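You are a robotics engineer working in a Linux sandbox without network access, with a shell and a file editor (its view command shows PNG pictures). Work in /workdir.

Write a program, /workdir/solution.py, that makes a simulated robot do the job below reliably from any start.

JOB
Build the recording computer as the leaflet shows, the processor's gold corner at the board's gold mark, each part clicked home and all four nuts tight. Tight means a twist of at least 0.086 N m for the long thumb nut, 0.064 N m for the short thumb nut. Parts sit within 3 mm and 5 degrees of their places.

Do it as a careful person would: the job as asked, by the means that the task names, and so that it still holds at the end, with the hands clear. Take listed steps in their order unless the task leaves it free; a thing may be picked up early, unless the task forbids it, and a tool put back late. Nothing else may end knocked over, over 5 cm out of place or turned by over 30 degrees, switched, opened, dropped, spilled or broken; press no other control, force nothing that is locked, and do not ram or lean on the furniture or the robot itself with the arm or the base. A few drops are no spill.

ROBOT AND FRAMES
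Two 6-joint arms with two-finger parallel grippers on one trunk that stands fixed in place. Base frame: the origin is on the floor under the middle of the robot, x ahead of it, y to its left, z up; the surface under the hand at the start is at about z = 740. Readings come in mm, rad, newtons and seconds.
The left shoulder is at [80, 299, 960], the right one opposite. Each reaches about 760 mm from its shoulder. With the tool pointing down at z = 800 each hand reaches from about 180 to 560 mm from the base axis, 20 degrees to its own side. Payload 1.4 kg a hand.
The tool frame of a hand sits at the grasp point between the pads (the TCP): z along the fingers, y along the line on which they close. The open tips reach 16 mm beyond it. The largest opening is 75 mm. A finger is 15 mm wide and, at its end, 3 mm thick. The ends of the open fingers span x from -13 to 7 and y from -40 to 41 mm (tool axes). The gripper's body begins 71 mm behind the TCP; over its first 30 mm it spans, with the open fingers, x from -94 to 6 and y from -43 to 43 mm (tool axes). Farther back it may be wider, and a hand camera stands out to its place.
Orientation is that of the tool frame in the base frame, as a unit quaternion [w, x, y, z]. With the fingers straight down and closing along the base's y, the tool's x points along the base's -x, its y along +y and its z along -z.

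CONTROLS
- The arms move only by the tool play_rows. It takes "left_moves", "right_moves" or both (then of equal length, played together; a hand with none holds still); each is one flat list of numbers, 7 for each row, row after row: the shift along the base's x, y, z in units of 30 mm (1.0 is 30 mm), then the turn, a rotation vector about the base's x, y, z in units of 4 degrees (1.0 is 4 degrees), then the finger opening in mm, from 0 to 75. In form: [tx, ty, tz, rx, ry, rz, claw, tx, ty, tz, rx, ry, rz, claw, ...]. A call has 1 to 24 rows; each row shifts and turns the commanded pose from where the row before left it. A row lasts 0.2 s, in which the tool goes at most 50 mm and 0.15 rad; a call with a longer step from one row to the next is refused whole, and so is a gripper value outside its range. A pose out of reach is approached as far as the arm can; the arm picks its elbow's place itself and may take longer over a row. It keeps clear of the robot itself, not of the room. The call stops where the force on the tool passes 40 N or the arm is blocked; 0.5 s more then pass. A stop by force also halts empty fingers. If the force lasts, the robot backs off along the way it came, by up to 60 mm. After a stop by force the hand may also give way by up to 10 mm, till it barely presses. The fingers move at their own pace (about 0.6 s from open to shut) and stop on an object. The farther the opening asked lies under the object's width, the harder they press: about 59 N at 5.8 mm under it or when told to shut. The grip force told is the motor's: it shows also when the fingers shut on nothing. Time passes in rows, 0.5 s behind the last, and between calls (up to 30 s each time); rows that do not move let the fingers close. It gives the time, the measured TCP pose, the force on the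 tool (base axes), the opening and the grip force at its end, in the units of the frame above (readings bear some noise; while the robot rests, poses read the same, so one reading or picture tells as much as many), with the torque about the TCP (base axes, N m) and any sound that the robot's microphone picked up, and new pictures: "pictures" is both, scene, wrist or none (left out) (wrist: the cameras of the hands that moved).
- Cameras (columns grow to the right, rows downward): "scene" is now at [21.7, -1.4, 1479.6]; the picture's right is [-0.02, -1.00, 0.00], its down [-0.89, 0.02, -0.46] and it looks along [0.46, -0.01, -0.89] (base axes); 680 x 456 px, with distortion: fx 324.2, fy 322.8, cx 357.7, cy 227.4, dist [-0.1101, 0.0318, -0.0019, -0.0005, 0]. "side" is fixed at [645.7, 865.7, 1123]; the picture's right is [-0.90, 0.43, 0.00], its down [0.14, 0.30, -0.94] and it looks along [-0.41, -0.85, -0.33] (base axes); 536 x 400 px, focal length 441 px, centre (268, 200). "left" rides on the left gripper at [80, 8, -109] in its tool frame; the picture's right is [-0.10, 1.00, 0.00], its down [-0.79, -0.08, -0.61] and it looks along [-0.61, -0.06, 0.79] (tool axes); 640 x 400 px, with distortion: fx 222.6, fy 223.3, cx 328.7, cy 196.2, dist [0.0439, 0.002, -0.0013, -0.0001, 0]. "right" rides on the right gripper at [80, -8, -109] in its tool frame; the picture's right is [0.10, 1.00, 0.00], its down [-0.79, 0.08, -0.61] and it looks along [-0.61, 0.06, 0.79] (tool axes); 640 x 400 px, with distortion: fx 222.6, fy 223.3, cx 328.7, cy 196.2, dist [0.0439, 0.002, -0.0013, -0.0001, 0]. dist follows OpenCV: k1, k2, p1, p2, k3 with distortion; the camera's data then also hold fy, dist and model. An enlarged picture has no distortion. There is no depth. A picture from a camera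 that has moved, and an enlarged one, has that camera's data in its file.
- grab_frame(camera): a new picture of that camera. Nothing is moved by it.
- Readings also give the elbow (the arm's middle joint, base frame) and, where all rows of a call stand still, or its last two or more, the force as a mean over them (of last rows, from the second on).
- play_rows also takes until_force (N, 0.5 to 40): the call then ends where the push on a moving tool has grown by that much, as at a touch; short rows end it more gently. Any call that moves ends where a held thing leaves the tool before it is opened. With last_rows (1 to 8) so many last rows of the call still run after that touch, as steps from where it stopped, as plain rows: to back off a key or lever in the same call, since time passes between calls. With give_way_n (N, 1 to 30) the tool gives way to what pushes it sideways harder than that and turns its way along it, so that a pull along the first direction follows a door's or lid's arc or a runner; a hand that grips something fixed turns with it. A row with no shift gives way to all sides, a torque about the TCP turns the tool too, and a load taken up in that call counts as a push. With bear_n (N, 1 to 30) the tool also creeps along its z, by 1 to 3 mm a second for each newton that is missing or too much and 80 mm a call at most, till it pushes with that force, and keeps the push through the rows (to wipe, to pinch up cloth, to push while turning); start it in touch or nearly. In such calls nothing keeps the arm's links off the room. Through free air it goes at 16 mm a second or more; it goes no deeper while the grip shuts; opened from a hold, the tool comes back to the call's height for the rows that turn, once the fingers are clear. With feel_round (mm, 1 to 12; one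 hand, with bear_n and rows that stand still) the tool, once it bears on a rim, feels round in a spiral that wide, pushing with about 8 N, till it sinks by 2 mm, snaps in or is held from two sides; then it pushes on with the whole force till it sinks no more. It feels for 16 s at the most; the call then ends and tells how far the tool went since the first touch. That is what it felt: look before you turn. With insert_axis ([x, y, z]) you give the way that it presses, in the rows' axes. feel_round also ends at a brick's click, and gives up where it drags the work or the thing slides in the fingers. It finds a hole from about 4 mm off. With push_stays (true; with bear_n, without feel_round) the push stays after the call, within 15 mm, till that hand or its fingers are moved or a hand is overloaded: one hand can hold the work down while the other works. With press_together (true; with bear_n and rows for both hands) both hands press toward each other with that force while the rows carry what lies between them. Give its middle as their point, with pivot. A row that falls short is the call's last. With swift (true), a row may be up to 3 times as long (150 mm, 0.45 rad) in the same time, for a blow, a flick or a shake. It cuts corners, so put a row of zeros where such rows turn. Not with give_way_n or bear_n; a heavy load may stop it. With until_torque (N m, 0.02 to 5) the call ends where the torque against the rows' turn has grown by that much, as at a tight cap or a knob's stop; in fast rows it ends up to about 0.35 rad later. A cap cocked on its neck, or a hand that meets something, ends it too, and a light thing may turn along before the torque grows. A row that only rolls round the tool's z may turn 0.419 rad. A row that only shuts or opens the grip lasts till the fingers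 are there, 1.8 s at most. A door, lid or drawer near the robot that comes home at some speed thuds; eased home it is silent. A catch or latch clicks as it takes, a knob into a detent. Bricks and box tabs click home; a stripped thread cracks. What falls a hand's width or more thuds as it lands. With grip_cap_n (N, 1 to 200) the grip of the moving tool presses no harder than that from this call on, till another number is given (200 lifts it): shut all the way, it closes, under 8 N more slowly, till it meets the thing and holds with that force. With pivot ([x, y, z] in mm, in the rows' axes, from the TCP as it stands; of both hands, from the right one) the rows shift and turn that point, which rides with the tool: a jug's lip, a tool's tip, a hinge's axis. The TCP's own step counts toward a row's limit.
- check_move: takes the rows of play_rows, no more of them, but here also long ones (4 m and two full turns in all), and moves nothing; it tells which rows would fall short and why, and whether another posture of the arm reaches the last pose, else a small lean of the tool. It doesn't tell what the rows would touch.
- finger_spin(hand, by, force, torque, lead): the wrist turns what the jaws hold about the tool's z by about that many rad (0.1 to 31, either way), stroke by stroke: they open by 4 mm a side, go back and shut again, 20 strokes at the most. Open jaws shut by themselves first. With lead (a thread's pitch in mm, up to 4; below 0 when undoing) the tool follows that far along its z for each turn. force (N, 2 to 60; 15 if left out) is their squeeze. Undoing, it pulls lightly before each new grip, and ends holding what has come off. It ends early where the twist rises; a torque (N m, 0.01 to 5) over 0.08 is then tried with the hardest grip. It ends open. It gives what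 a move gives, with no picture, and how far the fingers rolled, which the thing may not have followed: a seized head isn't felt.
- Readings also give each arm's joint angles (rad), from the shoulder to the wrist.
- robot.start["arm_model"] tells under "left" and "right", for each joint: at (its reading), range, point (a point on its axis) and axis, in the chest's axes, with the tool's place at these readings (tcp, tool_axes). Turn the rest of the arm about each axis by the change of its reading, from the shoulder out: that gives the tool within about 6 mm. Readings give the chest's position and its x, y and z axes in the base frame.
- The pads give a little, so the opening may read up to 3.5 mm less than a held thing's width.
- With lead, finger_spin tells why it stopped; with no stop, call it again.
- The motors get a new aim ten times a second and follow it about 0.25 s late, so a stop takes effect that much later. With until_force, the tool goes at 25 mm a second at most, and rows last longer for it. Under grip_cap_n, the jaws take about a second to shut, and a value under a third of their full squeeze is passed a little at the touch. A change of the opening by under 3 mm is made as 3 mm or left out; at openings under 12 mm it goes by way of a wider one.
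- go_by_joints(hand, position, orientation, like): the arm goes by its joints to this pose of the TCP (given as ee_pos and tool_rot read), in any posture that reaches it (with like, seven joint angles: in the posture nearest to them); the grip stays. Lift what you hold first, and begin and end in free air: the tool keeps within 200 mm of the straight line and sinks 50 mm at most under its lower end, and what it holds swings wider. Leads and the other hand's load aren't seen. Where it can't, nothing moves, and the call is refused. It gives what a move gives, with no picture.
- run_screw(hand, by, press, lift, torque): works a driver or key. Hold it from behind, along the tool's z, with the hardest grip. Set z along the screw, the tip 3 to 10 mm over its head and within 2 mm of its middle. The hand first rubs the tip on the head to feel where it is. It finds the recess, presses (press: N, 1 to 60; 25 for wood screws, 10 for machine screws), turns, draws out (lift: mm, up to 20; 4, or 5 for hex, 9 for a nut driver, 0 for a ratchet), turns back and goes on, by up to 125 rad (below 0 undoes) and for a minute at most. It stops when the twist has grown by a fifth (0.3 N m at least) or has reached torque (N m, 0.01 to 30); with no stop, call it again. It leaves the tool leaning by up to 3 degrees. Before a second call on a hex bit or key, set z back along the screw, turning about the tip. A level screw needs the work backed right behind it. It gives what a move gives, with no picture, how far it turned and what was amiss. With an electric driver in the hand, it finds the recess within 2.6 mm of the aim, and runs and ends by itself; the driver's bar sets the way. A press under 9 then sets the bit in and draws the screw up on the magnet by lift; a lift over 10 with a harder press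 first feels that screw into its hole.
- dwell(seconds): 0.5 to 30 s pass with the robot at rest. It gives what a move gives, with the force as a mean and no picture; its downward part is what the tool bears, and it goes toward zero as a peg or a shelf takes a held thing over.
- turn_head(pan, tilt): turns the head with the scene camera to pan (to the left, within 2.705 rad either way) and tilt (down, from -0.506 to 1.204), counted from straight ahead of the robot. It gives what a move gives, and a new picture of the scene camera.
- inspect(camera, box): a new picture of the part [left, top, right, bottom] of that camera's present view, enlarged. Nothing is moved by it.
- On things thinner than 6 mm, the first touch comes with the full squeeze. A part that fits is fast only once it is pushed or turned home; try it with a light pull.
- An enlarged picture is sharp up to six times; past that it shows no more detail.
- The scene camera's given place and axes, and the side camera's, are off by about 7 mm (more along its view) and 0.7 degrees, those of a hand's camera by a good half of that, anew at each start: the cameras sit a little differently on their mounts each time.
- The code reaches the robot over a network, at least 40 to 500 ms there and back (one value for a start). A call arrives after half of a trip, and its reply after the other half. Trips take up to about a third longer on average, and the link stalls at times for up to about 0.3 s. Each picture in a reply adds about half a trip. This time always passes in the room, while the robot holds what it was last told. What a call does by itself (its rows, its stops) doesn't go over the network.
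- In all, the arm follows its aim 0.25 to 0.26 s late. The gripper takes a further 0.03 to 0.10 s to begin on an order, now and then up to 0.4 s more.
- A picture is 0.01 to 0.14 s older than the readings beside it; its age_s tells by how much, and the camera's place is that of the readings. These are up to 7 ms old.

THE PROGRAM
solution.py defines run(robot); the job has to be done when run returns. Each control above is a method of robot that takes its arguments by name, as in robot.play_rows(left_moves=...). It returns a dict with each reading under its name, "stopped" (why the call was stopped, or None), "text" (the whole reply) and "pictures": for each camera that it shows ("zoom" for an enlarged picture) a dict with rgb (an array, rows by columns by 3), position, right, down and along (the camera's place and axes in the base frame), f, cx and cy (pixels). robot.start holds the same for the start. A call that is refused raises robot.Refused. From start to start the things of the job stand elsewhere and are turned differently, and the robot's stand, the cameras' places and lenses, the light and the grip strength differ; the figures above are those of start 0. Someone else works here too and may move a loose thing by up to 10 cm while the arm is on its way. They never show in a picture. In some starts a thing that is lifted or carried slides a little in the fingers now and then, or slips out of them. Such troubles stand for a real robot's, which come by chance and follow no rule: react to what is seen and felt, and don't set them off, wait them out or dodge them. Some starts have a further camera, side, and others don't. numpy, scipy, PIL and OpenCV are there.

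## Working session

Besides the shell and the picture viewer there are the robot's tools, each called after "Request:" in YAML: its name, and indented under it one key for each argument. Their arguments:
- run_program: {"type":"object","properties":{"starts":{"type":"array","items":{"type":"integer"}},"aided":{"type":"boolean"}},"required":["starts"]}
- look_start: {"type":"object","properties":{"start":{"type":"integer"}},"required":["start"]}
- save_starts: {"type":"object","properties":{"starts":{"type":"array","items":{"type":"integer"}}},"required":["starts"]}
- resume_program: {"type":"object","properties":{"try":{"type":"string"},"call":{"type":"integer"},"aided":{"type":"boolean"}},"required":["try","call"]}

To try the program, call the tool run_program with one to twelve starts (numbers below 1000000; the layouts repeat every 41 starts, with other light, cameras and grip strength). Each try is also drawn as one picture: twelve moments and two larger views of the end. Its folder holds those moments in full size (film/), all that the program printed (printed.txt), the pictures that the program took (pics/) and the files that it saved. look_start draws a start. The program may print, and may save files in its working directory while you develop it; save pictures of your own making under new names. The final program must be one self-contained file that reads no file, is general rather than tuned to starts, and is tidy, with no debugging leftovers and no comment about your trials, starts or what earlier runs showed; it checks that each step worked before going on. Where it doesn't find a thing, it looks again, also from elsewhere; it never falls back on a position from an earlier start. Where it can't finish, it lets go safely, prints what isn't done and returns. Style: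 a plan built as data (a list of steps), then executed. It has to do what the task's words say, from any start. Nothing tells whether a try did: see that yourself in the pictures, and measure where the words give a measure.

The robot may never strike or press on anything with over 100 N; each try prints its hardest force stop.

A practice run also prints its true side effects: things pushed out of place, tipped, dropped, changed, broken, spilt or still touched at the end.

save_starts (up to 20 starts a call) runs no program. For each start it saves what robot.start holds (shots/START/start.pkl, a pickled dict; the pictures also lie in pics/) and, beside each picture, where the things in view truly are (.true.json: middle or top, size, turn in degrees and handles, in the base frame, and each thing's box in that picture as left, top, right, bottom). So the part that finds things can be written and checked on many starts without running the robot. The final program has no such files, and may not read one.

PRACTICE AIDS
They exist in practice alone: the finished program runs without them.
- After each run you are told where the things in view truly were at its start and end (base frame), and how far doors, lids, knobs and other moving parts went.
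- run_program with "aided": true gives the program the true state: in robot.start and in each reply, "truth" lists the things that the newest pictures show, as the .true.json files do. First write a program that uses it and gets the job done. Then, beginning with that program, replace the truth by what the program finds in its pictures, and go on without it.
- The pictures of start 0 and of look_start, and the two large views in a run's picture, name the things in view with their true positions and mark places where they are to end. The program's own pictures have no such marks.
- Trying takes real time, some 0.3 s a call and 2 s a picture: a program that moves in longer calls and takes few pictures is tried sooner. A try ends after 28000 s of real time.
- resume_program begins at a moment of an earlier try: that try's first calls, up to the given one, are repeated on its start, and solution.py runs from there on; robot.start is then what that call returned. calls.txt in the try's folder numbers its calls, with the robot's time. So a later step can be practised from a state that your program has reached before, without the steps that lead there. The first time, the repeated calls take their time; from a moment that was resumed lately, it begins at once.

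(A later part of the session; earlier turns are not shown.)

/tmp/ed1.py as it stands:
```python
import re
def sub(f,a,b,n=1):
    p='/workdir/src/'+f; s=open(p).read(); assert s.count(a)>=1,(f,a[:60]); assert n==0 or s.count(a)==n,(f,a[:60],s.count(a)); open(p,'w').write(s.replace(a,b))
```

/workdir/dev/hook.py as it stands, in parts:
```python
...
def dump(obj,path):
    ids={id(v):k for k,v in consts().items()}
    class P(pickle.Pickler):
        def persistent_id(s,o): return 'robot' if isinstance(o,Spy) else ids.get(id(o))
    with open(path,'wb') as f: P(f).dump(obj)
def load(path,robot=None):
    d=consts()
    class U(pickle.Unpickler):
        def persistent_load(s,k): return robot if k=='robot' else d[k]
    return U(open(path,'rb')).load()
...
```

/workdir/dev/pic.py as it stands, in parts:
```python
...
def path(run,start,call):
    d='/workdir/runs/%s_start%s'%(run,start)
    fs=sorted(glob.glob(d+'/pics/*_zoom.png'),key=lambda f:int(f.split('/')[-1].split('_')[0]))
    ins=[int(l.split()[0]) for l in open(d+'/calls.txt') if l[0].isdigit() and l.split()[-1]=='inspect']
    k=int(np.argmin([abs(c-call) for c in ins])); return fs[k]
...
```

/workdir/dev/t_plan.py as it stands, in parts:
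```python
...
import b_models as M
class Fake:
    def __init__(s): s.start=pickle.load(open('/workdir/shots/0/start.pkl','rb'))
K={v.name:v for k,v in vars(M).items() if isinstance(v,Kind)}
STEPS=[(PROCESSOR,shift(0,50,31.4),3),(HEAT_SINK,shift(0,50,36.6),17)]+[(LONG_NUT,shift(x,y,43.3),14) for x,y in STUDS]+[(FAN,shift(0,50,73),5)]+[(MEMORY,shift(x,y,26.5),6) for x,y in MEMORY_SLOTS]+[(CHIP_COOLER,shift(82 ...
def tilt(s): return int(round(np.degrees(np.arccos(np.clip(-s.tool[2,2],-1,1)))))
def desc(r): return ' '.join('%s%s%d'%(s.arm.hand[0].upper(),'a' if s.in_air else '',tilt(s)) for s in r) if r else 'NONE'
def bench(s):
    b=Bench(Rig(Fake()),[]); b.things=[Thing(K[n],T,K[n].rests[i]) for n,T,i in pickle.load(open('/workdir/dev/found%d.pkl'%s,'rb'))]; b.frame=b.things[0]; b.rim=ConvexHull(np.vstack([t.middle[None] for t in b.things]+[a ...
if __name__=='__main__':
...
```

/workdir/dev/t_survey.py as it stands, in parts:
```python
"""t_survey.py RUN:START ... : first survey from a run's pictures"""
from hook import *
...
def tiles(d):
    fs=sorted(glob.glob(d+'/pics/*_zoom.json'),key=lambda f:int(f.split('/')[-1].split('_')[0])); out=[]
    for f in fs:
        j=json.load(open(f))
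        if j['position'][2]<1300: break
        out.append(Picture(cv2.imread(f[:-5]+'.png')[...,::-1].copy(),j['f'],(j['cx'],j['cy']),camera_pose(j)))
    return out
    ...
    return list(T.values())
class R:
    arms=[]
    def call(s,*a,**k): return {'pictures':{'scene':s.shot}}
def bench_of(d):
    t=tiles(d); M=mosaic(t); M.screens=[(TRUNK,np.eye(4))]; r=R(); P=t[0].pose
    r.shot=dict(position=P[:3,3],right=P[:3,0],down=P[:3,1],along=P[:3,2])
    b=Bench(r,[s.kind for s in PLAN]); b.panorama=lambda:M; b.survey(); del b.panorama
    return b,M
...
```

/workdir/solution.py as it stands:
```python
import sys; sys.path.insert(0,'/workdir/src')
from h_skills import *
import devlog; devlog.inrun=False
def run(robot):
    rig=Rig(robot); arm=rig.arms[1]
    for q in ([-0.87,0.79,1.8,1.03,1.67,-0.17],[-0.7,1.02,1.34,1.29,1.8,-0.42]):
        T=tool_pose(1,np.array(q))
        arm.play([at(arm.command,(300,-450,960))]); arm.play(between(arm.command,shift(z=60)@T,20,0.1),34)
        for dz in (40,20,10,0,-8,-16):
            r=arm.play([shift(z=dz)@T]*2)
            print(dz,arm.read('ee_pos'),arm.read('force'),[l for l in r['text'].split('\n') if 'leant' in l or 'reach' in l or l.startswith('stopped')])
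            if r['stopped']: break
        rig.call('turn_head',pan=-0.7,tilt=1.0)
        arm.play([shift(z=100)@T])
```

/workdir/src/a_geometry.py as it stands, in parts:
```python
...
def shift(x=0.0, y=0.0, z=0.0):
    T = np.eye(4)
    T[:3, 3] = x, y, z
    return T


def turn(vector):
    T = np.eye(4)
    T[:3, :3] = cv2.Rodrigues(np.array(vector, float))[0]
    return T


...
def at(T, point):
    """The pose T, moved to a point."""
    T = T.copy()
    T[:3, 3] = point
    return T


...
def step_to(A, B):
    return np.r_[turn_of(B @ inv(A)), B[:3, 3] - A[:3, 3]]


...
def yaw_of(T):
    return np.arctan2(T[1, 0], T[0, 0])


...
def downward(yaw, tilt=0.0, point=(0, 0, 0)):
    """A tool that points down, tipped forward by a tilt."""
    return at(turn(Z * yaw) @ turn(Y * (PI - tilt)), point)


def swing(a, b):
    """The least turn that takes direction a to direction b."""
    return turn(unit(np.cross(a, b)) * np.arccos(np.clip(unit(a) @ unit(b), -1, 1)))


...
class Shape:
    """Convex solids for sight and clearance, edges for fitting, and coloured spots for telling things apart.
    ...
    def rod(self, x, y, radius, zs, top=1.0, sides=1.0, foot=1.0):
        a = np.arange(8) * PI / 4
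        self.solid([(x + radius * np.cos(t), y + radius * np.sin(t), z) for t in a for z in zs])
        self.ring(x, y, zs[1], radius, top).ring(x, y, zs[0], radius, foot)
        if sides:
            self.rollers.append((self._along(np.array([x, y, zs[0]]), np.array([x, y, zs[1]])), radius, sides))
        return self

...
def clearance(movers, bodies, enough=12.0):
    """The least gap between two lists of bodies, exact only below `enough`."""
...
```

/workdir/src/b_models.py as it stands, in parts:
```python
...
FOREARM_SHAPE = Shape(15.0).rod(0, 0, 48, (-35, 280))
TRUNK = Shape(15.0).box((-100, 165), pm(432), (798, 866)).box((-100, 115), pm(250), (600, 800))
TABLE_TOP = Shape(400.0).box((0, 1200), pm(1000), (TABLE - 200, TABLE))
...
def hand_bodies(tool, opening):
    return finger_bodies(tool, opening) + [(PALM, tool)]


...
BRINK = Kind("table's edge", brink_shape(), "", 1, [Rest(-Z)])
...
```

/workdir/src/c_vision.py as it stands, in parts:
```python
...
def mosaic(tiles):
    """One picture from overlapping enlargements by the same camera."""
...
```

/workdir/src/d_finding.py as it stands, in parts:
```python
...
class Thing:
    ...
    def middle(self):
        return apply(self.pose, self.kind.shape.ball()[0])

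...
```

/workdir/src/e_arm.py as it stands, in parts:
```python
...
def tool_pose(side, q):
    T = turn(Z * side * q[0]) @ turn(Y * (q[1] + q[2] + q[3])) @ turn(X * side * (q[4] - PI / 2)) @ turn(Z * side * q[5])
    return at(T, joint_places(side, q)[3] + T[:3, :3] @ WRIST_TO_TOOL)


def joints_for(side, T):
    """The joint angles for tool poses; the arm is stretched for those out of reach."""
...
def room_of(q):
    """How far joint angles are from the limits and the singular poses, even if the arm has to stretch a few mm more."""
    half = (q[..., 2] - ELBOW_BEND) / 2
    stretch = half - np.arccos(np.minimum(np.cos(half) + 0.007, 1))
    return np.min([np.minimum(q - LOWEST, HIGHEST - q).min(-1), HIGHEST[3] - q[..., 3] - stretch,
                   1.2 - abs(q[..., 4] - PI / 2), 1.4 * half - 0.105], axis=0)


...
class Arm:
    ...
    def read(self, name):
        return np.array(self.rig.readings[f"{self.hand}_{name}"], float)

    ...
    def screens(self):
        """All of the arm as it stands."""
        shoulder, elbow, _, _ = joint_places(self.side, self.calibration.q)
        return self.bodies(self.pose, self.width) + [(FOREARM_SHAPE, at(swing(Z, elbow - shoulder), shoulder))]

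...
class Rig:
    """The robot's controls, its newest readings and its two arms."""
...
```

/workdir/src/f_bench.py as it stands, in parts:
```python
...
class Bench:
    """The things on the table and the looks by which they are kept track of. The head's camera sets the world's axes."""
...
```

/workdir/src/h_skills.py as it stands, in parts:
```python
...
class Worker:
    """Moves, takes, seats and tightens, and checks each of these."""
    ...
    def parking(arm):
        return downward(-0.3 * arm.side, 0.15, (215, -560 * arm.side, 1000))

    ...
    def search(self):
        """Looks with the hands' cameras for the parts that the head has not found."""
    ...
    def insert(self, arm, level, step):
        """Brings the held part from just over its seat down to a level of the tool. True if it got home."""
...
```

View /workdir/v/s.png

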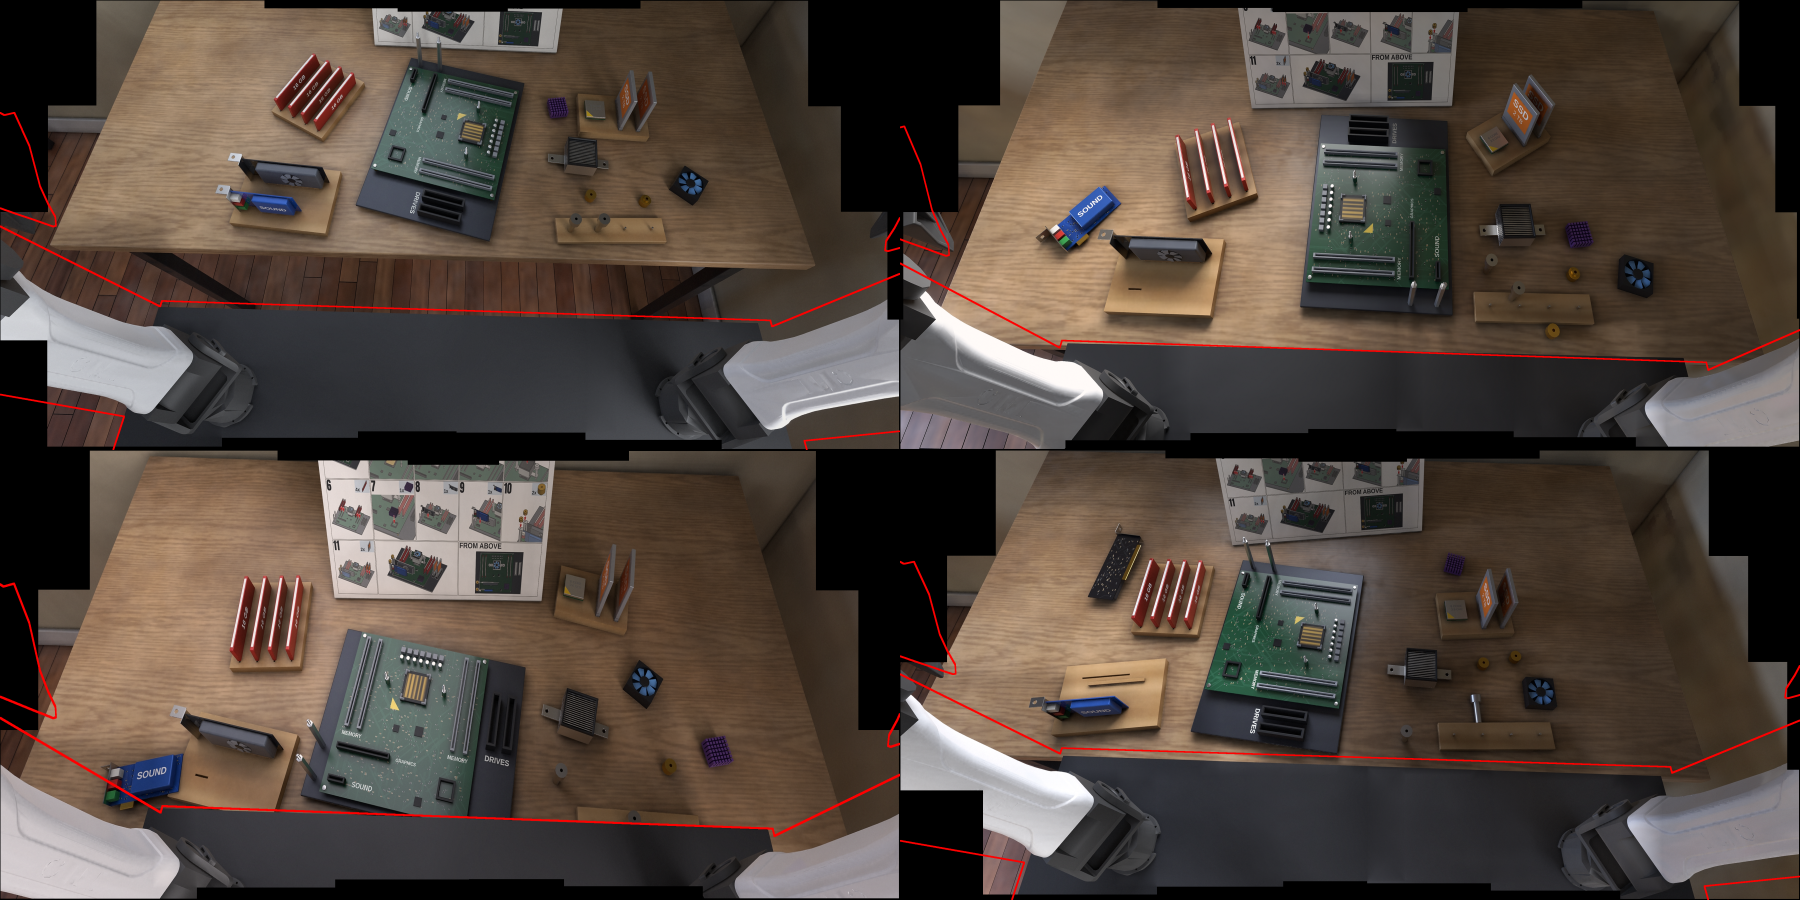

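```bash
cd /workdir && cat > /tmp/e1.py <<'EOF'
exec(open('/tmp/ed1.py').read())
sub('e_arm.py','[(FOREARM_SHAPE, at(swing(Z, elbow - shoulder), shoulder))]','[(UPPER_ARM_SHAPE, at(swing(Z, elbow - shoulder), shoulder))]')
sub('b_models.py','''TRUNK = Shape''','''UPPER_ARM_SHAPE = Shape(15.0).rod(0, 0, 32, (0, 264))
TRUNK = Shape''')
EOF
python /tmp/e1.py && cd dev && python - <<'EOF'
import re
s=open('t_survey.py').read()
s=s.replace("t=tiles(d); M=mosaic(t); M.screens=[(TRUNK,np.eye(4))]; r=R()","t=tiles(d); M=mosaic(t); M.screens=parked(); r=R()")
s=s.replace("class R:","""class Fake:
    def __init__(s): s.start=pickle.load(open('/workdir/shots/0/start.pkl','rb'))
def parked():
    rig=Rig(Fake())
    for a in rig.arms: a.calibration.q=joints_for(a.side,Worker.parking(a))
    return Bench(rig,[]).screens()
class R:""")
open('t_survey.py','w').write(s)
s=open('t_plan.py').read()
s=s.replace("[t.middle[None] for t in b.things]","[t.middle[None] for t in b.things if t.kind is not BRINK]")
open('t_plan.py','w').write(s)
EOF
python t_survey.py 030:6 035:12 035:18 030:2 & (cd /workdir/dev; python t_plan.py "[0,1,2,3,4,5,8,9]" > /tmp/p1.txt 2>&1); wait; cat /tmp/p1.txt
```

```text
6 30s [] long nut 0.79, long nut 0.51
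12 46s ['short nut'] long nut 0.79, long nut 0.88
18 24s [] long nut 0.84, long nut 0.82
2 25s [] long nut 0.82, long nut 0.79, pin board 0.27
Still running in the background as job /tmp/bash_jobs.1000/ccb08da48d2d (pid 10452).
```

```bash
sleep 5; cat /tmp/p1.txt
```

```text
0 [383.  60.] -89 81s pro R15 R15 (1.2) | hea R15 R15 (0.2) | lon L0 L0 (0.3) tw L0/195 | lon R0 R0 (0.0) tw L15/195 | fan R15 R15 (0.6) | mem L16 L15 (2.0) 6s | mem L15 L15 (2.0) 7s | mem L1 L0 (1.7) 6s | mem L15 L15 (1.9) 7s | chi R30 R30 (0.7) | gra L2 L0 (0.0) | sou L0 L0 (0.0) | sho R30 R30 (1.6) tw L0/195 | sho R30 R30 (1.6) tw L0/195 | dri R1 R0 (3.2) 8s | dri R0 R0 (0.0) 7s
1 [466.  40.] -97 104s pro R30 R30 (2.2) | hea R45 R45 (1.7) | lon L15 L15 (0.4) tw L15/150 | lon R15 R15 (0.4) tw R30/135 | fan R30 R30 (1.1) | mem L15 L15 (2.0) | mem L30 L30 (2.5) 6s | mem L15 L15 (1.9) 5s | mem L30 L30 (2.5) 7s | chi R45 R45 (1.7) | gra L1 La39 Ra57 Ra48 La70 L0 (8.2) 31s | sou L0 L0 (0.0) | sho R0 R0 L0 L0 (2.3) tw L0/195 | sho L30 L30 (1.6) tw L0/195 | dri R15 R15 (3.2) 8s | dri R15 R15 (0.2) 8s
2 [313. 146.] -94 84s pro R30 R30 (2.1) | hea R30 R30 (0.7) | lon L0 L0 (0.0) tw L0/195 | lon L0 L0 (0.0) tw L0/195 | fan R15 R15 (0.9) | mem L15 L15 (2.0) 5s | mem L15 L15 (2.0) 8s | mem L15 L15 (1.9) 5s | mem L15 L15 (1.9) 7s | chi R0 R0 (0.0) | gra L0 L0 (0.0) | sou NONE (inf 22/0) | sho R15 R15 L0 L0 (2.3) tw L0/195 | sho L15 L15 (1.2) 8s tw L15/165 | dri R15 R15 (2.8) 9s | dri R0 R0 (0.0) 8s
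3 [327. 136.] -4 83s pro R15 R15 (0.7) | hea R30 R30 (0.7) | lon L0 L0 (0.0) tw L0/195 | lon L15 L15 (0.4) tw L0/195 | fan R30 R30 (1.1) | mem L2 L0 (2.4) 9s | mem L15 L15 (2.0) 9s | mem L30 L30 (3.9) 5s | mem L4 L0 (1.7) 8s | chi R15 R15 (0.2) | gra L2 L0 (0.0) | sou NONE (inf 0/47) | sho R0 R0 (1.4) tw NONE | sho ? | dri R45 R45 (1.7) 8s | dri R60 R60 (3.0) 7s
4 [401.  57.] 180 108s pro R0 R0 (0.3) | hea R0 R0 (0.0) | lon R15 R15 (0.4) tw L15/195 | lon R0 R0 (0.2) tw L0/195 | fan R15 R15 (0.4) | mem L15 L15 (2.0) 8s | mem L16 L15 (2.0) 8s | mem L16 L15 (2.5) 8s | mem L16 L15 (1.9) 8s | chi R15 R15 (0.2) | gra L14 L15 R15 Ra61 La42 L15 (7.2) 24s | sou L1 L0 (0.0) | sho R0 R0 L15 L15 (2.4) tw L15/105 | sho R0 R0 L15 L15 (2.4) tw L15/150 | dri R0 R0 (0.0) 8s | dri R0 R0 (1.2) 7s
5 [400. 152.] 13 76s pro R45 R45 (3.2) | hea R45 R45 (1.7) | lon L0 L0 (0.0) tw L0/195 | lon L0 L0 (0.0) tw L0/195 | fan R45 R45 (2.0) | mem L1 L0 (2.1) 7s | mem L4 L0 (2.1) 6s | mem L4 L0 (1.7) 7s | mem L4 L0 (1.7) 6s | chi L0 L0 (0.1) | gra L29 La86 Ra50 R30 (6.4) | sou L39 La42 Ra61 R15 (5.2) | sho R15 R15 (0.6) tw L0/195 | sho R0 R0 (0.0) tw L0/195 | dri R60 Ra31 La58 L15 (6.4) 6s | dri R60 Ra31 La58 L15 (6.4) 5s
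```

```bash
cd /workdir; cat /tmp/p1.txt | tail -2; grep -h -o -i -E ".{0,160}(robot itself|own body|trunk|chest).{0,160}" runs/03[05]_start*/texts.txt | sed 's/[0-9]\+/N/g' | sort | uniq -c | sort -rn | head -20; for s in 2 3; do grep -A12 "sound card @" runs/030_start$s/log.txt | cut -c1-170; done
```

```text
4 [401.  57.] 180 108s pro R0 R0 (0.3) | hea R0 R0 (0.0) | lon R15 R15 (0.4) tw L15/195 | lon R0 R0 (0.2) tw L0/195 | fan R15 R15 (0.4) | mem L15 L15 (2.0) 8s | mem L16 L15 (2.0) 8s | mem L16 L15 (2.5) 8s | mem L16 L15 (1.9) 8s | chi R15 R15 (0.2) | gra L14 L15 R15 Ra61 La42 L15 (7.2) 24s | sou L1 L0 (0.0) | sho R0 R0 L15 L15 (2.4) tw L15/105 | sho R0 R0 L15 L15 (2.4) tw L15/150 | dri R0 R0 (0.0) 8s | dri R0 R0 (1.2) 7s
5 [400. 152.] 13 76s pro R45 R45 (3.2) | hea R45 R45 (1.7) | lon L0 L0 (0.0) tw L0/195 | lon L0 L0 (0.0) tw L0/195 | fan R45 R45 (2.0) | mem L1 L0 (2.1) 7s | mem L4 L0 (2.1) 6s | mem L4 L0 (1.7) 7s | mem L4 L0 (1.7) 6s | chi L0 L0 (0.1) | gra L29 La86 Ra50 R30 (6.4) | sou L39 La42 Ra61 R15 (5.2) | sho R15 R15 (0.6) tw L0/195 | sho R0 R0 (0.0) tw L0/195 | dri R60 Ra31 La58 L15 (6.4) 6s | dri R60 Ra31 La58 L15 (6.4) 5s
===== click in the sound card @956/1538 cpu209
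route inf @956/1538 cpu214
 travel left 29 [223.7 381.9 904.6] tilt 0 @956/1538 cpu215
  look left 1.6 5 147 True [0.5 -0.1 0.0|-0.0 1.1 0.6]
  look left 0.4 5 148 True [0.0 0.0 0.0|-0.0 -0.1 -0.0]
  sight sound card [((0.73), (0.74))] 8 [-0.1 0.4 0.1|-0.4 -0.7 -0.1]
TROUBLE Trouble the sound card cannot be brought to its place as it lies @961/1550 cpu215
route inf @961/1550 cpu220
 travel left 1 [223.6 381.3 904.6] tilt 0 @961/1550 cpu220
  look left 0.5 5 146 True [-0.0 0.0 0.0|-0.1 -0.4 -0.0]
  look left 0.3 5 147 True [-0.0 -0.0 0.0|-0.0 -0.1 0.0]
  sight sound card [((0.73), (0.73))] 8 [-0.0 -0.0 -0.0|0.0 0.3 0.1]
TROUBLE Trouble the sound card cannot be brought to its place as it lies @965/1557 cpu221
```

```bash
cd /workdir; head -c 900 runs/035_start11/texts.txt; echo; cat runs/035_start*/texts.txt runs/030_start*/texts.txt | cut -d' ' -f2- | sed 's/-\?[0-9.]\+/N/g' | cut -c1-260 | sort | uniq -c | sort -rn | head -30; python dev/tab.py 035 | head -80
```

```text
296 stopped in row 3 (right hand): the torque grew by the amount asked; the commanded pose is now the measured one
320 stopped in row 4 (right hand): the held thing left the tool; the commanded pose is now the measured one
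445 heard: snap
494 heard: snap
689 heard: snap
733 heard: snap
776 heard: snap
827 heard: snap
873 heard: snap
917 heard: snap
1046 stopped in row 16 (left hand): the torque grew by the amount asked; the commanded pose is now the measured one
1050 stopped in row 4 (left hand): the torque grew by the amount asked; the commanded pose is now the measured one
1145 stopped in row 5 (right hand): the force on the tool changed by as much as was asked; the commanded pose now lies on the row's line, as far along as the tool got
1274 stopped in row 8 (left hand): the torque grew by the amount asked; the commanded pose is now the measured one
1278 stopped in row 2 (left hand): t
    146 heard: snap
    122 stopped in row N (left hand): the force on the tool changed by as much as was asked; the commanded pose now lies on the row's line, as far along as the tool got
     63 stopped in row N (left hand): the torque grew by the amount asked; the commanded pose is now the measured one
     46 the left tool went since the first touch: [N, N, N]
     32 stopped in row N (right hand): the force on the tool changed by as much as was asked; the commanded pose now lies on the row's line, as far along as the tool got
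     18 right hand out of reach, approached as far as the arm can: row N (row N: the arm would meet the robot's body; short by N mm and N rad)
     17 stopped in row N (left hand): the held thing left the tool; the commanded pose is now the measured one
     14 stopped in row N (right hand): the torque grew by the amount asked; the commanded pose is now the measured one
     13 stopped in row N (right hand): the held thing left the tool; the commanded pose is now the measured one
     12 the right forearm leant on something, up to N N
     11 the right tool went since the first touch: [N, N, N]
      4 the left tool went since the first touch: [N, N, N] | heard: snap | stopped in row N (left hand): it sank and bears again, or is held from two sides; the commanded pose is now the measured one
      4 stopped in row N (right hand): the force on the tool passed its limit at N N (the readings are from after the stop); the commanded pose is now the measured one
      4 left hand out of reach, approached as far as the arm can: row N (row N: the arm would meet the robot's body; short by N mm and N rad)
      3 the right tool went since the first touch: [N, N, N] | heard: snap | stopped in row N (right hand): it sank and bears again, or is held from two sides; the commanded pose is now the measured one
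      3 stopped in row N (left hand): the force on the tool passed its limit at N N (the readings are from after the stop); the commanded pose is now the measured one
      3 right hand out of reach, approached as far as the arm can: row N (row N: joint N at its end (N is at the shoulder); short by N mm and N rad)
      2 right hand out of reach, approached as far as the arm can: row N (row N: the arm would meet the other arm; short by N mm and N rad)
      2 heard: pop
      1 the left tool went since the first touch: [N, N, N] | stopped in row N (left hand): it sank and bears again, or is held from two sides; the commanded pose is now the measured one
      1 heard: snap | stopped in row N (right hand): the force on the tool passed its limit at N N (the readings are from after the stop); the commanded pose is now the measured one
8 fan @392 <r15-r15>  !397(the fan is not as it was seen) <r15-r15> i*16 
8 memory stick 2 @522 <l45-l45> isisisi !711(the left arm did not get there: No) <l42-la56-ra61-r60>  !714(the left arm did not get there: No) <l53-la63-ra37-r45> iiiisi !870(the right arm did not get there: N) <r72-ra67-la44-l30>  !873(the right arm did not get there: N) FAILED
8 memory stick 1 @874 <r62-ra65-la60-l30>  !878(is not to be made out in the other) <r65-ra57-la40-l15>  !885(is not to be made out in the other) <r58-ra57-la40-l15> isisisiiiii !1138(does not go home) <l49-la64-ra37-r45>  !1142(is not to be made out in the other) FAILED
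8 memory stick 3 @1144 <l64-la64-ra37-r45>  !1147(is not to be made out in the other) <l64-la83-ra47-ra48-la56-l0>  !1151(is not to be made out in the other) <l82-la64-ra37-r45>  !1155(is not to be made out in the other) <l64-la80-ra40-ra66-la39-l0>  !1159(is not to be made out in the other) FAILED
8 chip cooler @1161 <l80-la25-ra48-r15> ss !1186(has turned in the hand) <r15-ra78-la54-la30-ra71-r0> siiiiiiii !1426(does not go home) <r9-r8> iiisisisiii !1626(does not go home) <r27-ra53-la68-la39-ra41-r15> iiiiiiii !1854(does not go home) FAILED
8 graphics card @1855 <r17-r17>  !1863(the right arm did not get there: N) <r17-r16>  !1866(the right arm did not get there: N) <r15-r16>  !1869(the right arm did not get there: N) <r14-ra75-la35-la41-ra74-r30>  !1905(the right arm did not get there: N) FAILED
8 sound card @1906 <r33-ra58-la66-la77-ra58-r15>  !1948(the right arm did not get there: N) <r16-r15>  !1955(the right arm did not get there: N) <r16-r15>  !1962(the right arm did not get there: N) <r16-ra41-la63-la54-ra77-r30>  !2004(the right arm did not get there: N) FAILED
8 short nut 1 @2005 <r33-ra55-la77-l60> si<r15-r15> i
9 heat sink @95 <r15-r15>  !99(the heat sink is not as it was see) <r15-r15> i
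9 long nut 2 @175 <r15-r15> si !220(sits askew) <l3-l0> i
9 graphics card @747 <l0-l0> ii*16 
9 sound card @829 <l19-la38-ra62-r30>  !847(was not caught) <l4-la21-ra79-r30>  !890(was not caught) <l11-la68-ra52-r15>  !936(was not caught) <l4-la35-ra59-r30> si*28 
9 short nut 2 @1162 <r30-r45-r30-r60>  !1206(the right arm did not get there: N) <r1-r0-r45-r30-l0-l0> si
10 long nut 1 @266 <l30-l30>  !269(needs another grasp) <l45-l45-l0-l0> si
10 graphics card @667 <l31-la90-ra44-r15> sii*16 
11 processor @74 <r0-r0> ii
11 long nut 1 @303 <r0-r0>  !320(has left the hand) <r21-r60-r0-r0>  !348(is not as it was seen) <l1-l8-l37-l45>  !375(is not as it was seen) <l40-l45-l0-l0>  !403(is not as it was seen) FAILED
11 memory stick 2 @502 <l15-l15> iiisiii*12 
11 short nut 2 @1057  !1060(no short nut was in sight) <r31-r45-r0-r0> s !1089(is not as it was seen) <r31-r45-r0-r0> i !1152(the frame has moved) <r8-r0> i
12 processor @50 <r15-r15>  !55(the right arm did not get there: s) <r30-r30>  !57(the right arm did not get there: s) <r45-r45> i
12 fan @420 <r15-r15>  !425(the fan is not as it was seen) <r15-r15> ii*20 
12 memory stick 3 @517 <l15-la48-ra68-ra68-la76-l45> i !592(the left arm did not get there: No) <l40-l44>  !595(the left arm did not get there: No) <l36-l44> i !613(the left arm did not get there: No) <l40-l44>  !616(the left arm did not get there: No) FAILED
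12 memory stick 1 @631 <l30-l30> ii*16 
12 memory stick 4 @752 <r0-ra67-la50-l15>  !758(is not as it was seen) <r2-ra73-la44-l15> iiiiii*9  !941(the left arm did not get there: No) <l1-l0> i*16 
12 short nut 2 @1286 <>  !1291(cannot be brought to its place as ) <>  !1295(cannot be brought to its place as ) <>  !1299(cannot be brought to its place as ) <r30-r30-r45-r30-l0-l0>  !1328(has left the hand) FAILED
12 drive 1 @1330 <r9-r30-r45-r30-l0-l0>  !1331(has left the hand) <r15-r15> i*16 
12 drive 2 @1391  !1400(no drive was in sight) <>  !1405(the drive is not as it was seen) <r15-r15> i*16 
13 long nut 2 @149 <r44-r45-r15-r15>  !154(is not as it was seen) <r46-r45-r15-r15>  !180(is not as it was seen) <r44-r45-r15-r15>  !206(is not as it was seen) <r46-r45-r15-r15>  !232(is not as it was seen) FAILED
13 long nut 1 @234 <r1-r8-l37-l45>  !237(is not as it was seen) <l0-l0> i !309(is not in its seat) <r30-r30> i
13 fan @472 <r15-r15> iiii*20 
13 memory stick 1 @710 <l15-l15> isi*20 
13 short nut 2 @1093  !1096(no short nut was in sight) <r45-r30-l0-l0>  !1102(is not as it was seen) <r45-r45> i
13 drive 1 @1275 <r29-r30> i !1326(the right arm did not get there: N) <r27-r29> ii !1372(the right arm did not get there: N) <r27-r29> i !1399(the right arm did not get there: N) <r27-ra58-la66-la44-ra74-r15> i*20 
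14 heat sink @137 <>  !144(the heat sink cannot be brought to) <>  !148(the heat sink cannot be brought to) <l59-l60> i
14 graphics card @759 <>  !765(cannot be brought to its place as ) <l43-l45-r45-ra41-la60-l0> si*12 
14 sound card @856 <l14-la66-ra43-r45>  !878(was not caught) <l1-la62-ra54-ra48-la53-l0> si*12 
14 short nut 2 @1129 <r1-r0-r45-r30-l0-l0>  !1143(has left the hand) <l31-l45-l0-l0> iiii
15 memory stick 2 @527 <l30-l30> iiisiisiii !772(does not go home) <l33-l33> iiiiiiii !1094(the left arm did not get there: No) <l32-l34>  !1097(the left arm did not get there: No) <l28-la67-ra62-ra74-la64-l30> isisisisisi*12 
15 graphics card @1456 <r10-ra75-la32-l0>  !1469(the fingers met something beside t) <r11-ra75-la32-l0>  !1488(the fingers met something beside t) <r11-ra75-la32-l0>  !1507(the fingers met something beside t) <r11-ra75-la32-l0>  !1517(the fingers met something beside t) FAILED
15 short nut 2 @1693 <r15-r15> ii
16 memory stick 3 @445 <l5-l0>  !477(has left the hand) <l16-l15> ii*16 
16 memory stick 4 @661 <>  !665(cannot be brought to its place as ) <>  !669(cannot be brought to its place as ) <>  !673(cannot be brought to its place as ) <>  !677(cannot be brought to its place as ) FAILED
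16 short nut 1 @837 <r0-r0-l0-l0>  !874(needs another grasp) <l0-l0>  !878(needs another grasp) <l15-l15> i
16 short nut 2 @1002 <r0-r0-l0-l0>  !1035(needs another grasp) <l0-l0> i
17 processor @53 <r15-r15-r15-r15>  !57(the processor is not as it was see) <r15-r15-r15-r15> si
17 long nut 1 @339 <r0-r0>  !345(needs another grasp) <r0-r0> i !386(is not in its seat) <>  !411(cannot be brought to its place as ) <>  !411(cannot be brought to its place as ) FAILED
17 memory stick 1 @549 <l16-l15> iisisiiisisi*12 
17 sound card @991 <>  !996(cannot be brought to its place as ) <l22-la35-ra59-r30>  !1005(the fingers met something beside t) <l22-la48-ra39-r30>  !1014(the fingers met something beside t) <l21-l15-r45-ra64-la34-l15>  !1023(the fingers met something beside t) FAILED
17 drive 2 @1289 <r60-ra51-la38-l0>  !1322(the right arm did not get there: o) <l36-l0> i*20 
17 drive 1 @1356 <r60-ra51-la38-l0>  !1397(the right arm did not get there: o) <l35-l0> i*20 
18 short nut 1 @1224 <r30-r45-r15-r75> i !1293(there is no room to turn the nut)  !1294(there is no room to turn the nut)  !1295(there is no room to turn the nut)  !1296(there is no room to turn the nut) FAILED
19 long nut 1 @158 <r15-r15> i !223(the nut is not between the fingers) 
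19 memory stick 3 @527 <l4-l0> ii*12 
19 memory stick 2 @646 <l15-l15> ii
19 short nut 1 @929 <r30-r30> ii
19 short nut 2 @1092 <r29-r45-l15-l15>  !1127(needs another grasp) <l15-l15> i
```

```bash
cd /workdir; cat /tmp/p1.txt | tail -2; grep -H "robot's body" runs/03[05]_start*/texts.txt | cut -c1-220; for s in 11 12; do grep -A22 "sound card @" runs/035_start$s/log.txt | cut -c1-150 | grep -v -E "look|views|hold|sight"; done; cat dev/t_pose.py | head -30
```

```text
4 [401.  57.] 180 108s pro R0 R0 (0.3) | hea R0 R0 (0.0) | lon R15 R15 (0.4) tw L15/195 | lon R0 R0 (0.2) tw L0/195 | fan R15 R15 (0.4) | mem L15 L15 (2.0) 8s | mem L16 L15 (2.0) 8s | mem L16 L15 (2.5) 8s | mem L16 L15 (1.9) 8s | chi R15 R15 (0.2) | gra L14 L15 R15 Ra61 La42 L15 (7.2) 24s | sou L1 L0 (0.0) | sho R0 R0 L15 L15 (2.4) tw L15/105 | sho R0 R0 L15 L15 (2.4) tw L15/150 | dri R0 R0 (0.0) 8s | dri R0 R0 (1.2) 7s
5 [400. 152.] 13 76s pro R45 R45 (3.2) | hea R45 R45 (1.7) | lon L0 L0 (0.0) tw L0/195 | lon L0 L0 (0.0) tw L0/195 | fan R45 R45 (2.0) | mem L1 L0 (2.1) 7s | mem L4 L0 (2.1) 6s | mem L4 L0 (1.7) 7s | mem L4 L0 (1.7) 6s | chi L0 L0 (0.1) | gra L29 La86 Ra50 R30 (6.4) | sou L39 La42 Ra61 R15 (5.2) | sho R15 R15 (0.6) tw L0/195 | sho R0 R0 (0.0) tw L0/195 | dri R60 Ra31 La58 L15 (6.4) 6s | dri R60 Ra31 La58 L15 (6.4) 5s
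runs/030_start1/texts.txt:904 right hand out of reach, approached as far as the arm can: row 1 (row 1: the arm would meet the robot's body; short by 3.0 mm and 0.017 rad)
runs/030_start1/texts.txt:905 right hand out of reach, approached as far as the arm can: row 1 (row 1: the arm would meet the robot's body; short by 9.0 mm and 0.035 rad)
runs/030_start1/texts.txt:906 right hand out of reach, approached as far as the arm can: row 1 (row 1: the arm would meet the robot's body; short by 9.0 mm and 0.035 rad)
runs/030_start1/texts.txt:907 right hand out of reach, approached as far as the arm can: row 1 (row 1: the arm would meet the robot's body; short by 9.0 mm and 0.035 rad)
runs/030_start1/texts.txt:908 right hand out of reach, approached as far as the arm can: row 1 (row 1: the arm would meet the robot's body; short by 9.0 mm and 0.035 rad)
runs/030_start1/texts.txt:909 right hand out of reach, approached as far as the arm can: row 1 (row 1: the arm would meet the robot's body; short by 9.0 mm and 0.035 rad)
runs/030_start1/texts.txt:910 right hand out of reach, approached as far as the arm can: row 1 (row 1: the arm would meet the robot's body; short by 9.0 mm and 0.035 rad)
runs/030_start1/texts.txt:911 right hand out of reach, approached as far as the arm can: row 1 (row 1: the arm would meet the robot's body; short by 9.0 mm and 0.035 rad)
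runs/030_start1/texts.txt:912 right hand out of reach, approached as far as the arm can: row 1 (row 1: the arm would meet the robot's body; short by 9.0 mm and 0.035 rad)
runs/030_start1/texts.txt:913 right hand out of reach, approached as far as the arm can: row 1 (row 1: the arm would meet the robot's body; short by 9.0 mm and 0.035 rad)
runs/030_start2/texts.txt:119 right hand out of reach, approached as far as the arm can: row 7 (row 7: the arm would meet the robot's body; short by 3.0 mm and 0.035 rad)
runs/030_start2/texts.txt:120 right hand out of reach, approached as far as the arm can: row 1 (row 1: the arm would meet the robot's body; short by 5.0 mm and 0.052 rad)
runs/035_start12/texts.txt:589 left hand out of reach, approached as far as the arm can: row 5 (row 5: the arm would meet the robot's body; short by 15.0 mm and 0.052 rad)
runs/035_start12/texts.txt:592 left hand out of reach, approached as far as the arm can: row 1 (row 1: the arm would meet the robot's body; short by 15.0 mm and 0.052 rad)
runs/035_start12/texts.txt:610 left hand out of reach, approached as far as the arm can: row 5 (row 5: the arm would meet the robot's body; short by 18.0 mm and 0.07 rad)
runs/035_start12/texts.txt:613 left hand out of reach, approached as far as the arm can: row 1 (row 1: the arm would meet the robot's body; short by 13.0 mm and 0.052 rad)
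runs/035_start12/texts.txt:1302 right hand out of reach, approached as far as the arm can: row 24 (row 24: the arm would meet the robot's body; short by 6.0 mm and 0.017 rad)
runs/035_start12/texts.txt:1325 right hand out of reach, approached as far as the arm can: row 4 (row 4: the arm would meet the robot's body; short by 7.0 mm and 0.0 rad)
runs/035_start15/texts.txt:1468 right hand out of reach, approached as far as the arm can: row 5 (row 5: the arm would meet the robot's body; short by 4.0 mm and 0.0 rad)
runs/035_start15/texts.txt:1487 right hand out of reach, approached as far as the arm can: row 3 (row 3: the arm would meet the robot's body; short by 4.0 mm and 0.0 rad)
runs/035_start15/texts.txt:1506 right hand out of reach, approached as far as the arm can: row 4 (row 4: the arm would meet the robot's body; short by 3.0 mm and 0.0 rad)
runs/035_start15/texts.txt:1516 right hand out of reach, approached as far as the arm can: row 4 (row 4: the arm would meet the robot's body; short by 3.0 mm and 0.0 rad)
===== click in the sound card @881/1331 cpu235
route 0.0 ['l0', 'l0'] @881/1331 cpu238
 travel left 30 [225.1 305.5 843. ] tilt 0 @881/1331 cpu238
  approach 27 26.3 [-0.4 -0.2  1.5] [-0.0 0.4 0.2|-1.2 0.1 1.1]
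 grip left 12.8 12.3 F [ 0.7 -1.2  0.2] [0.3 0.1 -0.1|-0.0 0.5 -0.1] @894/1350 cpu239
  frame 0.75 [0.0 0.0 0.0|0.3 0.1 -0.0]
 travel left 40 [224.9  54.1 866. ] tilt 0 @897/1351 cpu240
  miss 11.58 [0.1 -0.1 0.1|0.1 1.6 28.7]
  miss 0.95 [0.0 -0.3 0.0|0.6 0.7 0.9]
 lower h 6.4 F [ 0.  -0.4  1.4] [0.3 0.3 0.1] [-0.0 -0.1 -0.4|-0.7 -0.2 6.4] @911/1372 cpu242
 lower h 5.1 F [1.2 0.5 3.7] [ 0.7  0.7 -0.1] [0.0 -0.1 -0.5|-1.0 -0.4 5.1] @912/1373 cpu242
  press 3 [-1.   1.1  2.9] [ 0.8 -0.3 -0.1] [-0.0 -0.1 -0.5|-0.9 -0.5 4.4]
===== click in the sound card @1091/1820 cpu435
route 5.3 ['l26', 'la49', 'ra45', 'r15'] @1091/1820 cpu438
 travel left 33 [226.1 497.8 806.1] tilt 26 @1091/1820 cpu438
  approach 23 66.2 [ 0.4 -0.1  0.5] [-0.8 0.3 0.2|-1.0 -0.3 0.5]
 grip left 51.0 52.2 F [-0.5 -1.3 -0.7] [-0.0 -0.1 -0.2|0.8 -0.4 0.0] @1103/1839 cpu439
 travel left 47 [328.  -11.6 984. ] tilt 49 @1105/1840 cpu445
 travel right 27 [ 357.   -58.8 1020.1] tilt 45 @1107/1857 cpu445
  approach 30 26.3 [ 1.7 -0.6  0.8] [0.2 -0.1 0.3|-0.7 -2.5 1.6]
 grip right 12.7 12.3 F [-3.  -0.6  0. ] [-0.1 0.1 -0.1|0.2 0.5 0.3] @1120/1873 cpu445
 travel left 41 [ 215.  560. 1000.] tilt 9 @1122/1876 cpu446
  frame 0.74 [0.0 0.0 -0.0|0.3 0.1 0.0]
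 travel right 38 [215.9 190.8 865.3] tilt 15 @1126/1886 cpu447
import sys,json,glob; sys.path.insert(0,'/workdir/src')
from g_planning import *
np.set_printoptions(precision=2,suppress=True,linewidth=170)
def nominal(side):
    r,d,a=np.array([[0.1*side,1,0],[-0.79,0.08*side,-0.61],[-0.61,0.06*side,0.79]])
    return camera_pose(dict(right=r,down=d,along=a,position=[80,-8*side,-109]))
def show(run,call,side):
    fs=sorted(glob.glob('/workdir/runs/%s/pics/*_zoom.json'%run),key=lambda f:int(f.split('/')[-1].split('_')[0]))
    calls=[l.split() for l in open('/workdir/runs/%s/calls.txt'%run) if l[0].isdigit()]
    ins=[int(c[0]) for c in calls if c[-1]=='inspect']
    names={int(f.split('/')[-1].split('_')[0]):f for f in fs}
    f=[x for x in fs if "zoom" in x][ins.index(call)]
    j=json.load(open(f)); T=camera_pose(j)@inv(nominal(side)); q=joints_for(side,T)
    P=joint_places(side,q); fore=(FOREARM_SHAPE, at(swing(Z, P[1] - P[2]), P[2]))
    print(run,call,f[-14:],'tcp',T[:3,3],'z',T[:3,2],'x',T[:3,0],'q',q,'fold %.0f'%fold(side,q,T),'room %.2f'%room_of(q),'trunk hand %.0f fore %.0f'%(clearance(hand_bodies(T,40),[(TRUNK,np.eye(4))],200),clearance([fore],[(TRUNK,np.eye(4))],200)),'\n',P.round())
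if __name__=='__main__':
    for a in sys.argv[1:]:
        r,c,s=a.split(':'); show(r,int(c),{'l':-1,'r':1}[s])
```

```bash
cd /workdir; kill -- -$(cat /tmp/bash_jobs.1000/ccb08da48d2d/pid) 2>/dev/null; cat > exp/trunk.py <<'EOF'
import sys; sys.path.insert(0,'/workdir/src')
from i_job import *
import pickle
def run(robot):
    rig=Rig(robot); arm=rig.arms[0]; rng=np.random.default_rng(1); out=[]
    while len(out)<420:
        y=rng.choice([50,200,330]); z=rng.choice([755,775,800,825,850,875]); 
        A=downward(rng.uniform(-PI,PI),rad(rng.choice([0,0,15,30,45,60])),(330,y,z))
        if len(out)<48: A=downward(rad([0,90,-90,45][len(out)%4]),0,(330,200,[755,780,800,820,840,860][len(out)//4%6]))
        w=[75,15][len(out)//24%2] if len(out)<48 else rng.choice([75,15])
        B=shift(-220)@A
        if min(room_of(joints_for(arm.side,shift(-d)@A)) for d in (0,60,120))<0.03: 
            if len(out)<48: out.append(None)
            continue
        q0,q1=joints_for(arm.side,arm.reading),joints_for(arm.side,A)
        P=[arm.reading]+[tool_pose(arm.side,q0+(q1-q0)*k/8) for k in range(1,9)]+[B]
        rows=[float(v) for a,b in zip(P,P[1:]) for s in [step_to(a,b)] for v in (*s[3:]/30,*s[:3]/rad(4),w)]
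        try: r=robot.check_move(left_moves=rows); t=r['text']
        except robot.Refused as e: t='REF '+str(e)
        out.append((A,w,t))
        if len(out)<6: print(t)
    pickle.dump(out,open('trunk.pkl','wb'))
EOF
cp exp/trunk.py solution.py
```

```text
(no output)
```

Request:
run_program:
  starts: [0]

```text
start 0: the program ran to its end; ended at 77 s after 420 calls; force stops 0; side effects: none; picture: runs/037_start0/film.png
truly, at the start (base frame, mm): open computer frame middle [380.0, 40.0, 791.0], turned -89.0 degrees; processor middle [437.0, -381.0, 769.0], turned -66.0 degrees; heat sink middle [447.0, -242.0, 760.0], turned 163.0 degrees; long thumb nut middle [221.0, -200.0, 773.0], turned 39.0 degrees; long thumb nut middle [250.0, -271.0, 773.0], turned 56.0 degrees; cooling fan middle [556.0, -251.0, 750.0], turned -92.0 degrees; memory stick middle [521.0, 365.0, 766.0], turned -94.0 degrees; memory stick middle [518.0, 331.0, 766.0], turned -94.0 degrees; memory stick middle [515.0, 299.0, 766.0], turned -94.0 degrees; memory stick middle [513.0, 267.0, 766.0], turned -94.0 degrees; chip cooler middle [613.0, -114.0, 750.0], turned -8.0 degrees; graphics card middle [330.0, 373.0, 780.0], turned -85.0 degrees; sound card middle [270.0, 387.0, 779.0], turned -85.0 degrees; short thumb nut middle [343.0, -302.0, 748.0], turned -158.0 degrees; short thumb nut middle [322.0, -401.0, 748.0], turned -3.0 degrees; drive middle [458.0, -428.0, 795.0], turned -66.0 degrees
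truly, at the end (base frame, mm): open computer frame middle [380.0, 40.0, 791.0], turned -89.0 degrees; processor middle [437.0, -381.0, 769.0], turned -66.0 degrees; heat sink middle [447.0, -242.0, 760.0], turned 163.0 degrees; long thumb nut middle [221.0, -200.0, 773.0], turned 39.0 degrees; long thumb nut middle [250.0, -271.0, 773.0], turned 56.0 degrees; cooling fan middle [556.0, -251.0, 750.0], turned -92.0 degrees; memory stick middle [521.0, 365.0, 766.0], turned -94.0 degrees; memory stick middle [518.0, 331.0, 766.0], turned -94.0 degrees; memory stick middle [515.0, 299.0, 766.0], turned -94.0 degrees; memory stick middle [513.0, 267.0, 766.0], turned -94.0 degrees; chip cooler middle [613.0, -114.0, 750.0], turned -8.0 degrees; graphics card middle [330.0, 373.0, 780.0], turned -85.0 degrees; sound card middle [270.0, 387.0, 779.0], turned -85.0 degrees; short thumb nut middle [343.0, -302.0, 748.0], turned -158.0 degrees; short thumb nut middle [322.0, -401.0, 748.0], turned -3.0 degrees; drive middle [458.0, -428.0, 795.0], turned -66.0 degrees
left hand would fall short: row 9 (row 9: the arm would meet the robot's body; short by 86.0 mm and 0.0 rad; no clear posture reaches the last pose from here)
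left hand would fall short: row 9 (row 9: the arm would meet the robot's body; short by 120.0 mm and 0.0 rad; no clear posture reaches the last pose from here)
left hand would fall short: row 9 (row 9: the arm would meet the robot's body; short by 120.0 mm and 0.0 rad; no clear posture reaches the last pose from here)
left hand would fall short: row 9 (row 9: the arm would meet the robot's body; short by 102.0 mm and 0.0 rad; no clear posture reaches the last pose from here)
left hand would fall short: row 9 (row 9: the arm would meet the robot's body; short by 65.0 mm and 0.0 rad; no clear posture reaches the last pose from here)
```

```bash
cd /workdir; cat > dev/m_trunk.py <<'EOF'
import sys,pickle,re; sys.path.insert(0,'/workdir/src')
from i_job import *
np.set_printoptions(precision=1,suppress=True,linewidth=170)
D=[]
for e in pickle.load(open('/workdir/runs/037_start0/trunk.pkl','rb')):
    if not e: continue
    A,w,t=e
    m=re.search(r"fall short: row 9 \(row 9: the arm would meet the robot's body; short by ([\d.]+) mm and ([\d.]+)",t)
    if m and float(m[2])<0.03: D.append((shift(-220+float(m[1]))@A,w))
if __name__=='__main__':
    print(len(D))
    for T,w in D[:40]: print(T[:3,3],'yaw %.0f'%np.degrees(yaw_of(T@turn(Y*PI))),'tilt %.0f'%np.degrees(np.arccos(np.clip(-T[2,2],-1,1))),w,'gap75 %.1f gapw %.1f'%tuple(clearance(hand_bodies(T,k),[(TRUNK,np.eye(4))],60) for k in (75,w)))
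    for W in (75,15):
        g=np.array([[clearance(hand_bodies(T,k),[(TRUNK,np.eye(4))],60) for k in (75,w)] for T,w in D if w==W]); print(W,len(g)); print(np.percentile(g,[0,5,25,50,75,95,100],axis=0).T)
EOF
python dev/m_trunk.py
```

```text
420
[196. 200. 755.] yaw 0 tilt 0 75 gap75 -7.0 gapw -7.0
[230. 200. 755.] yaw 90 tilt 0 75 gap75 5.5 gapw 5.5
[230. 200. 755.] yaw -90 tilt 0 75 gap75 5.5 gapw 5.5
[212. 200. 755.] yaw 45 tilt 0 75 gap75 -7.0 gapw -7.0
[175. 200. 780.] yaw 0 tilt 0 75 gap75 2.0 gapw 2.0
[230. 200. 780.] yaw 90 tilt 0 75 gap75 5.5 gapw 5.5
[230. 200. 780.] yaw -90 tilt 0 75 gap75 5.5 gapw 5.5
[212. 200. 780.] yaw 45 tilt 0 75 gap75 0.5 gapw 0.5
[171. 200. 800.] yaw 0 tilt 0 75 gap75 -2.0 gapw -2.0
[228. 200. 800.] yaw 90 tilt 0 75 gap75 3.5 gapw 3.5
[230. 200. 800.] yaw -90 tilt 0 75 gap75 5.5 gapw 5.5
[210. 200. 800.] yaw 45 tilt 0 75 gap75 -1.5 gapw -1.5
[171. 200. 820.] yaw 0 tilt 0 75 gap75 -0.3 gapw -0.3
[221. 200. 820.] yaw 90 tilt 0 75 gap75 -0.1 gapw -0.1
[221. 200. 820.] yaw -90 tilt 0 75 gap75 -0.3 gapw -0.3
[208. 200. 820.] yaw 45 tilt 0 75 gap75 -1.1 gapw -1.1
[171. 200. 840.] yaw 0 tilt 0 75 gap75 -0.3 gapw -0.3
[213. 200. 840.] yaw 90 tilt 0 75 gap75 -2.2 gapw -2.2
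[213. 200. 840.] yaw -90 tilt 0 75 gap75 -2.4 gapw -2.4
[202. 200. 840.] yaw 45 tilt 0 75 gap75 -2.7 gapw -2.7
[171. 200. 860.] yaw 0 tilt 0 75 gap75 -0.3 gapw -0.3
[209. 200. 860.] yaw 90 tilt 0 75 gap75 0.2 gapw 0.2
[209. 200. 860.] yaw -90 tilt 0 75 gap75 0.2 gapw 0.2
[199. 200. 860.] yaw 45 tilt 0 75 gap75 -1.5 gapw -1.5
[196. 200. 755.] yaw 0 tilt 0 15 gap75 -7.0 gapw -7.0
[230. 200. 755.] yaw 90 tilt 0 15 gap75 5.5 gapw 21.0
[230. 200. 755.] yaw -90 tilt 0 15 gap75 5.5 gapw 21.0
[212. 200. 755.] yaw 45 tilt 0 15 gap75 -7.0 gapw -7.0
[175. 200. 780.] yaw 0 tilt 0 15 gap75 2.0 gapw 2.0
[230. 200. 780.] yaw 90 tilt 0 15 gap75 5.5 gapw 21.0
[230. 200. 780.] yaw -90 tilt 0 15 gap75 5.5 gapw 21.0
[212. 200. 780.] yaw 45 tilt 0 15 gap75 0.5 gapw 10.2
[171. 200. 800.] yaw 0 tilt 0 15 gap75 -2.0 gapw -2.0
[228. 200. 800.] yaw 90 tilt 0 15 gap75 3.5 gapw 19.0
[230. 200. 800.] yaw -90 tilt 0 15 gap75 5.5 gapw 21.0
[210. 200. 800.] yaw 45 tilt 0 15 gap75 -1.5 gapw 8.2
[171. 200. 820.] yaw 0 tilt 0 15 gap75 -0.3 gapw -0.3
[221. 200. 820.] yaw 90 tilt 0 15 gap75 -0.1 gapw 12.0
[221. 200. 820.] yaw -90 tilt 0 15 gap75 -0.3 gapw 12.0
[208. 200. 820.] yaw 45 tilt 0 15 gap75 -1.1 gapw 12.0
75 227
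[[-21.3 -12.8  -6.5  -1.8   0.6  10.7  36.2]
 [-21.3 -12.8  -6.5  -1.8   0.6  10.7  36.2]]
15 193
[[-20.1 -13.   -5.3  -1.3   2.   11.   54.8]
 [-20.1 -13.   -0.6  10.4  16.6  22.5  60. ]]
```

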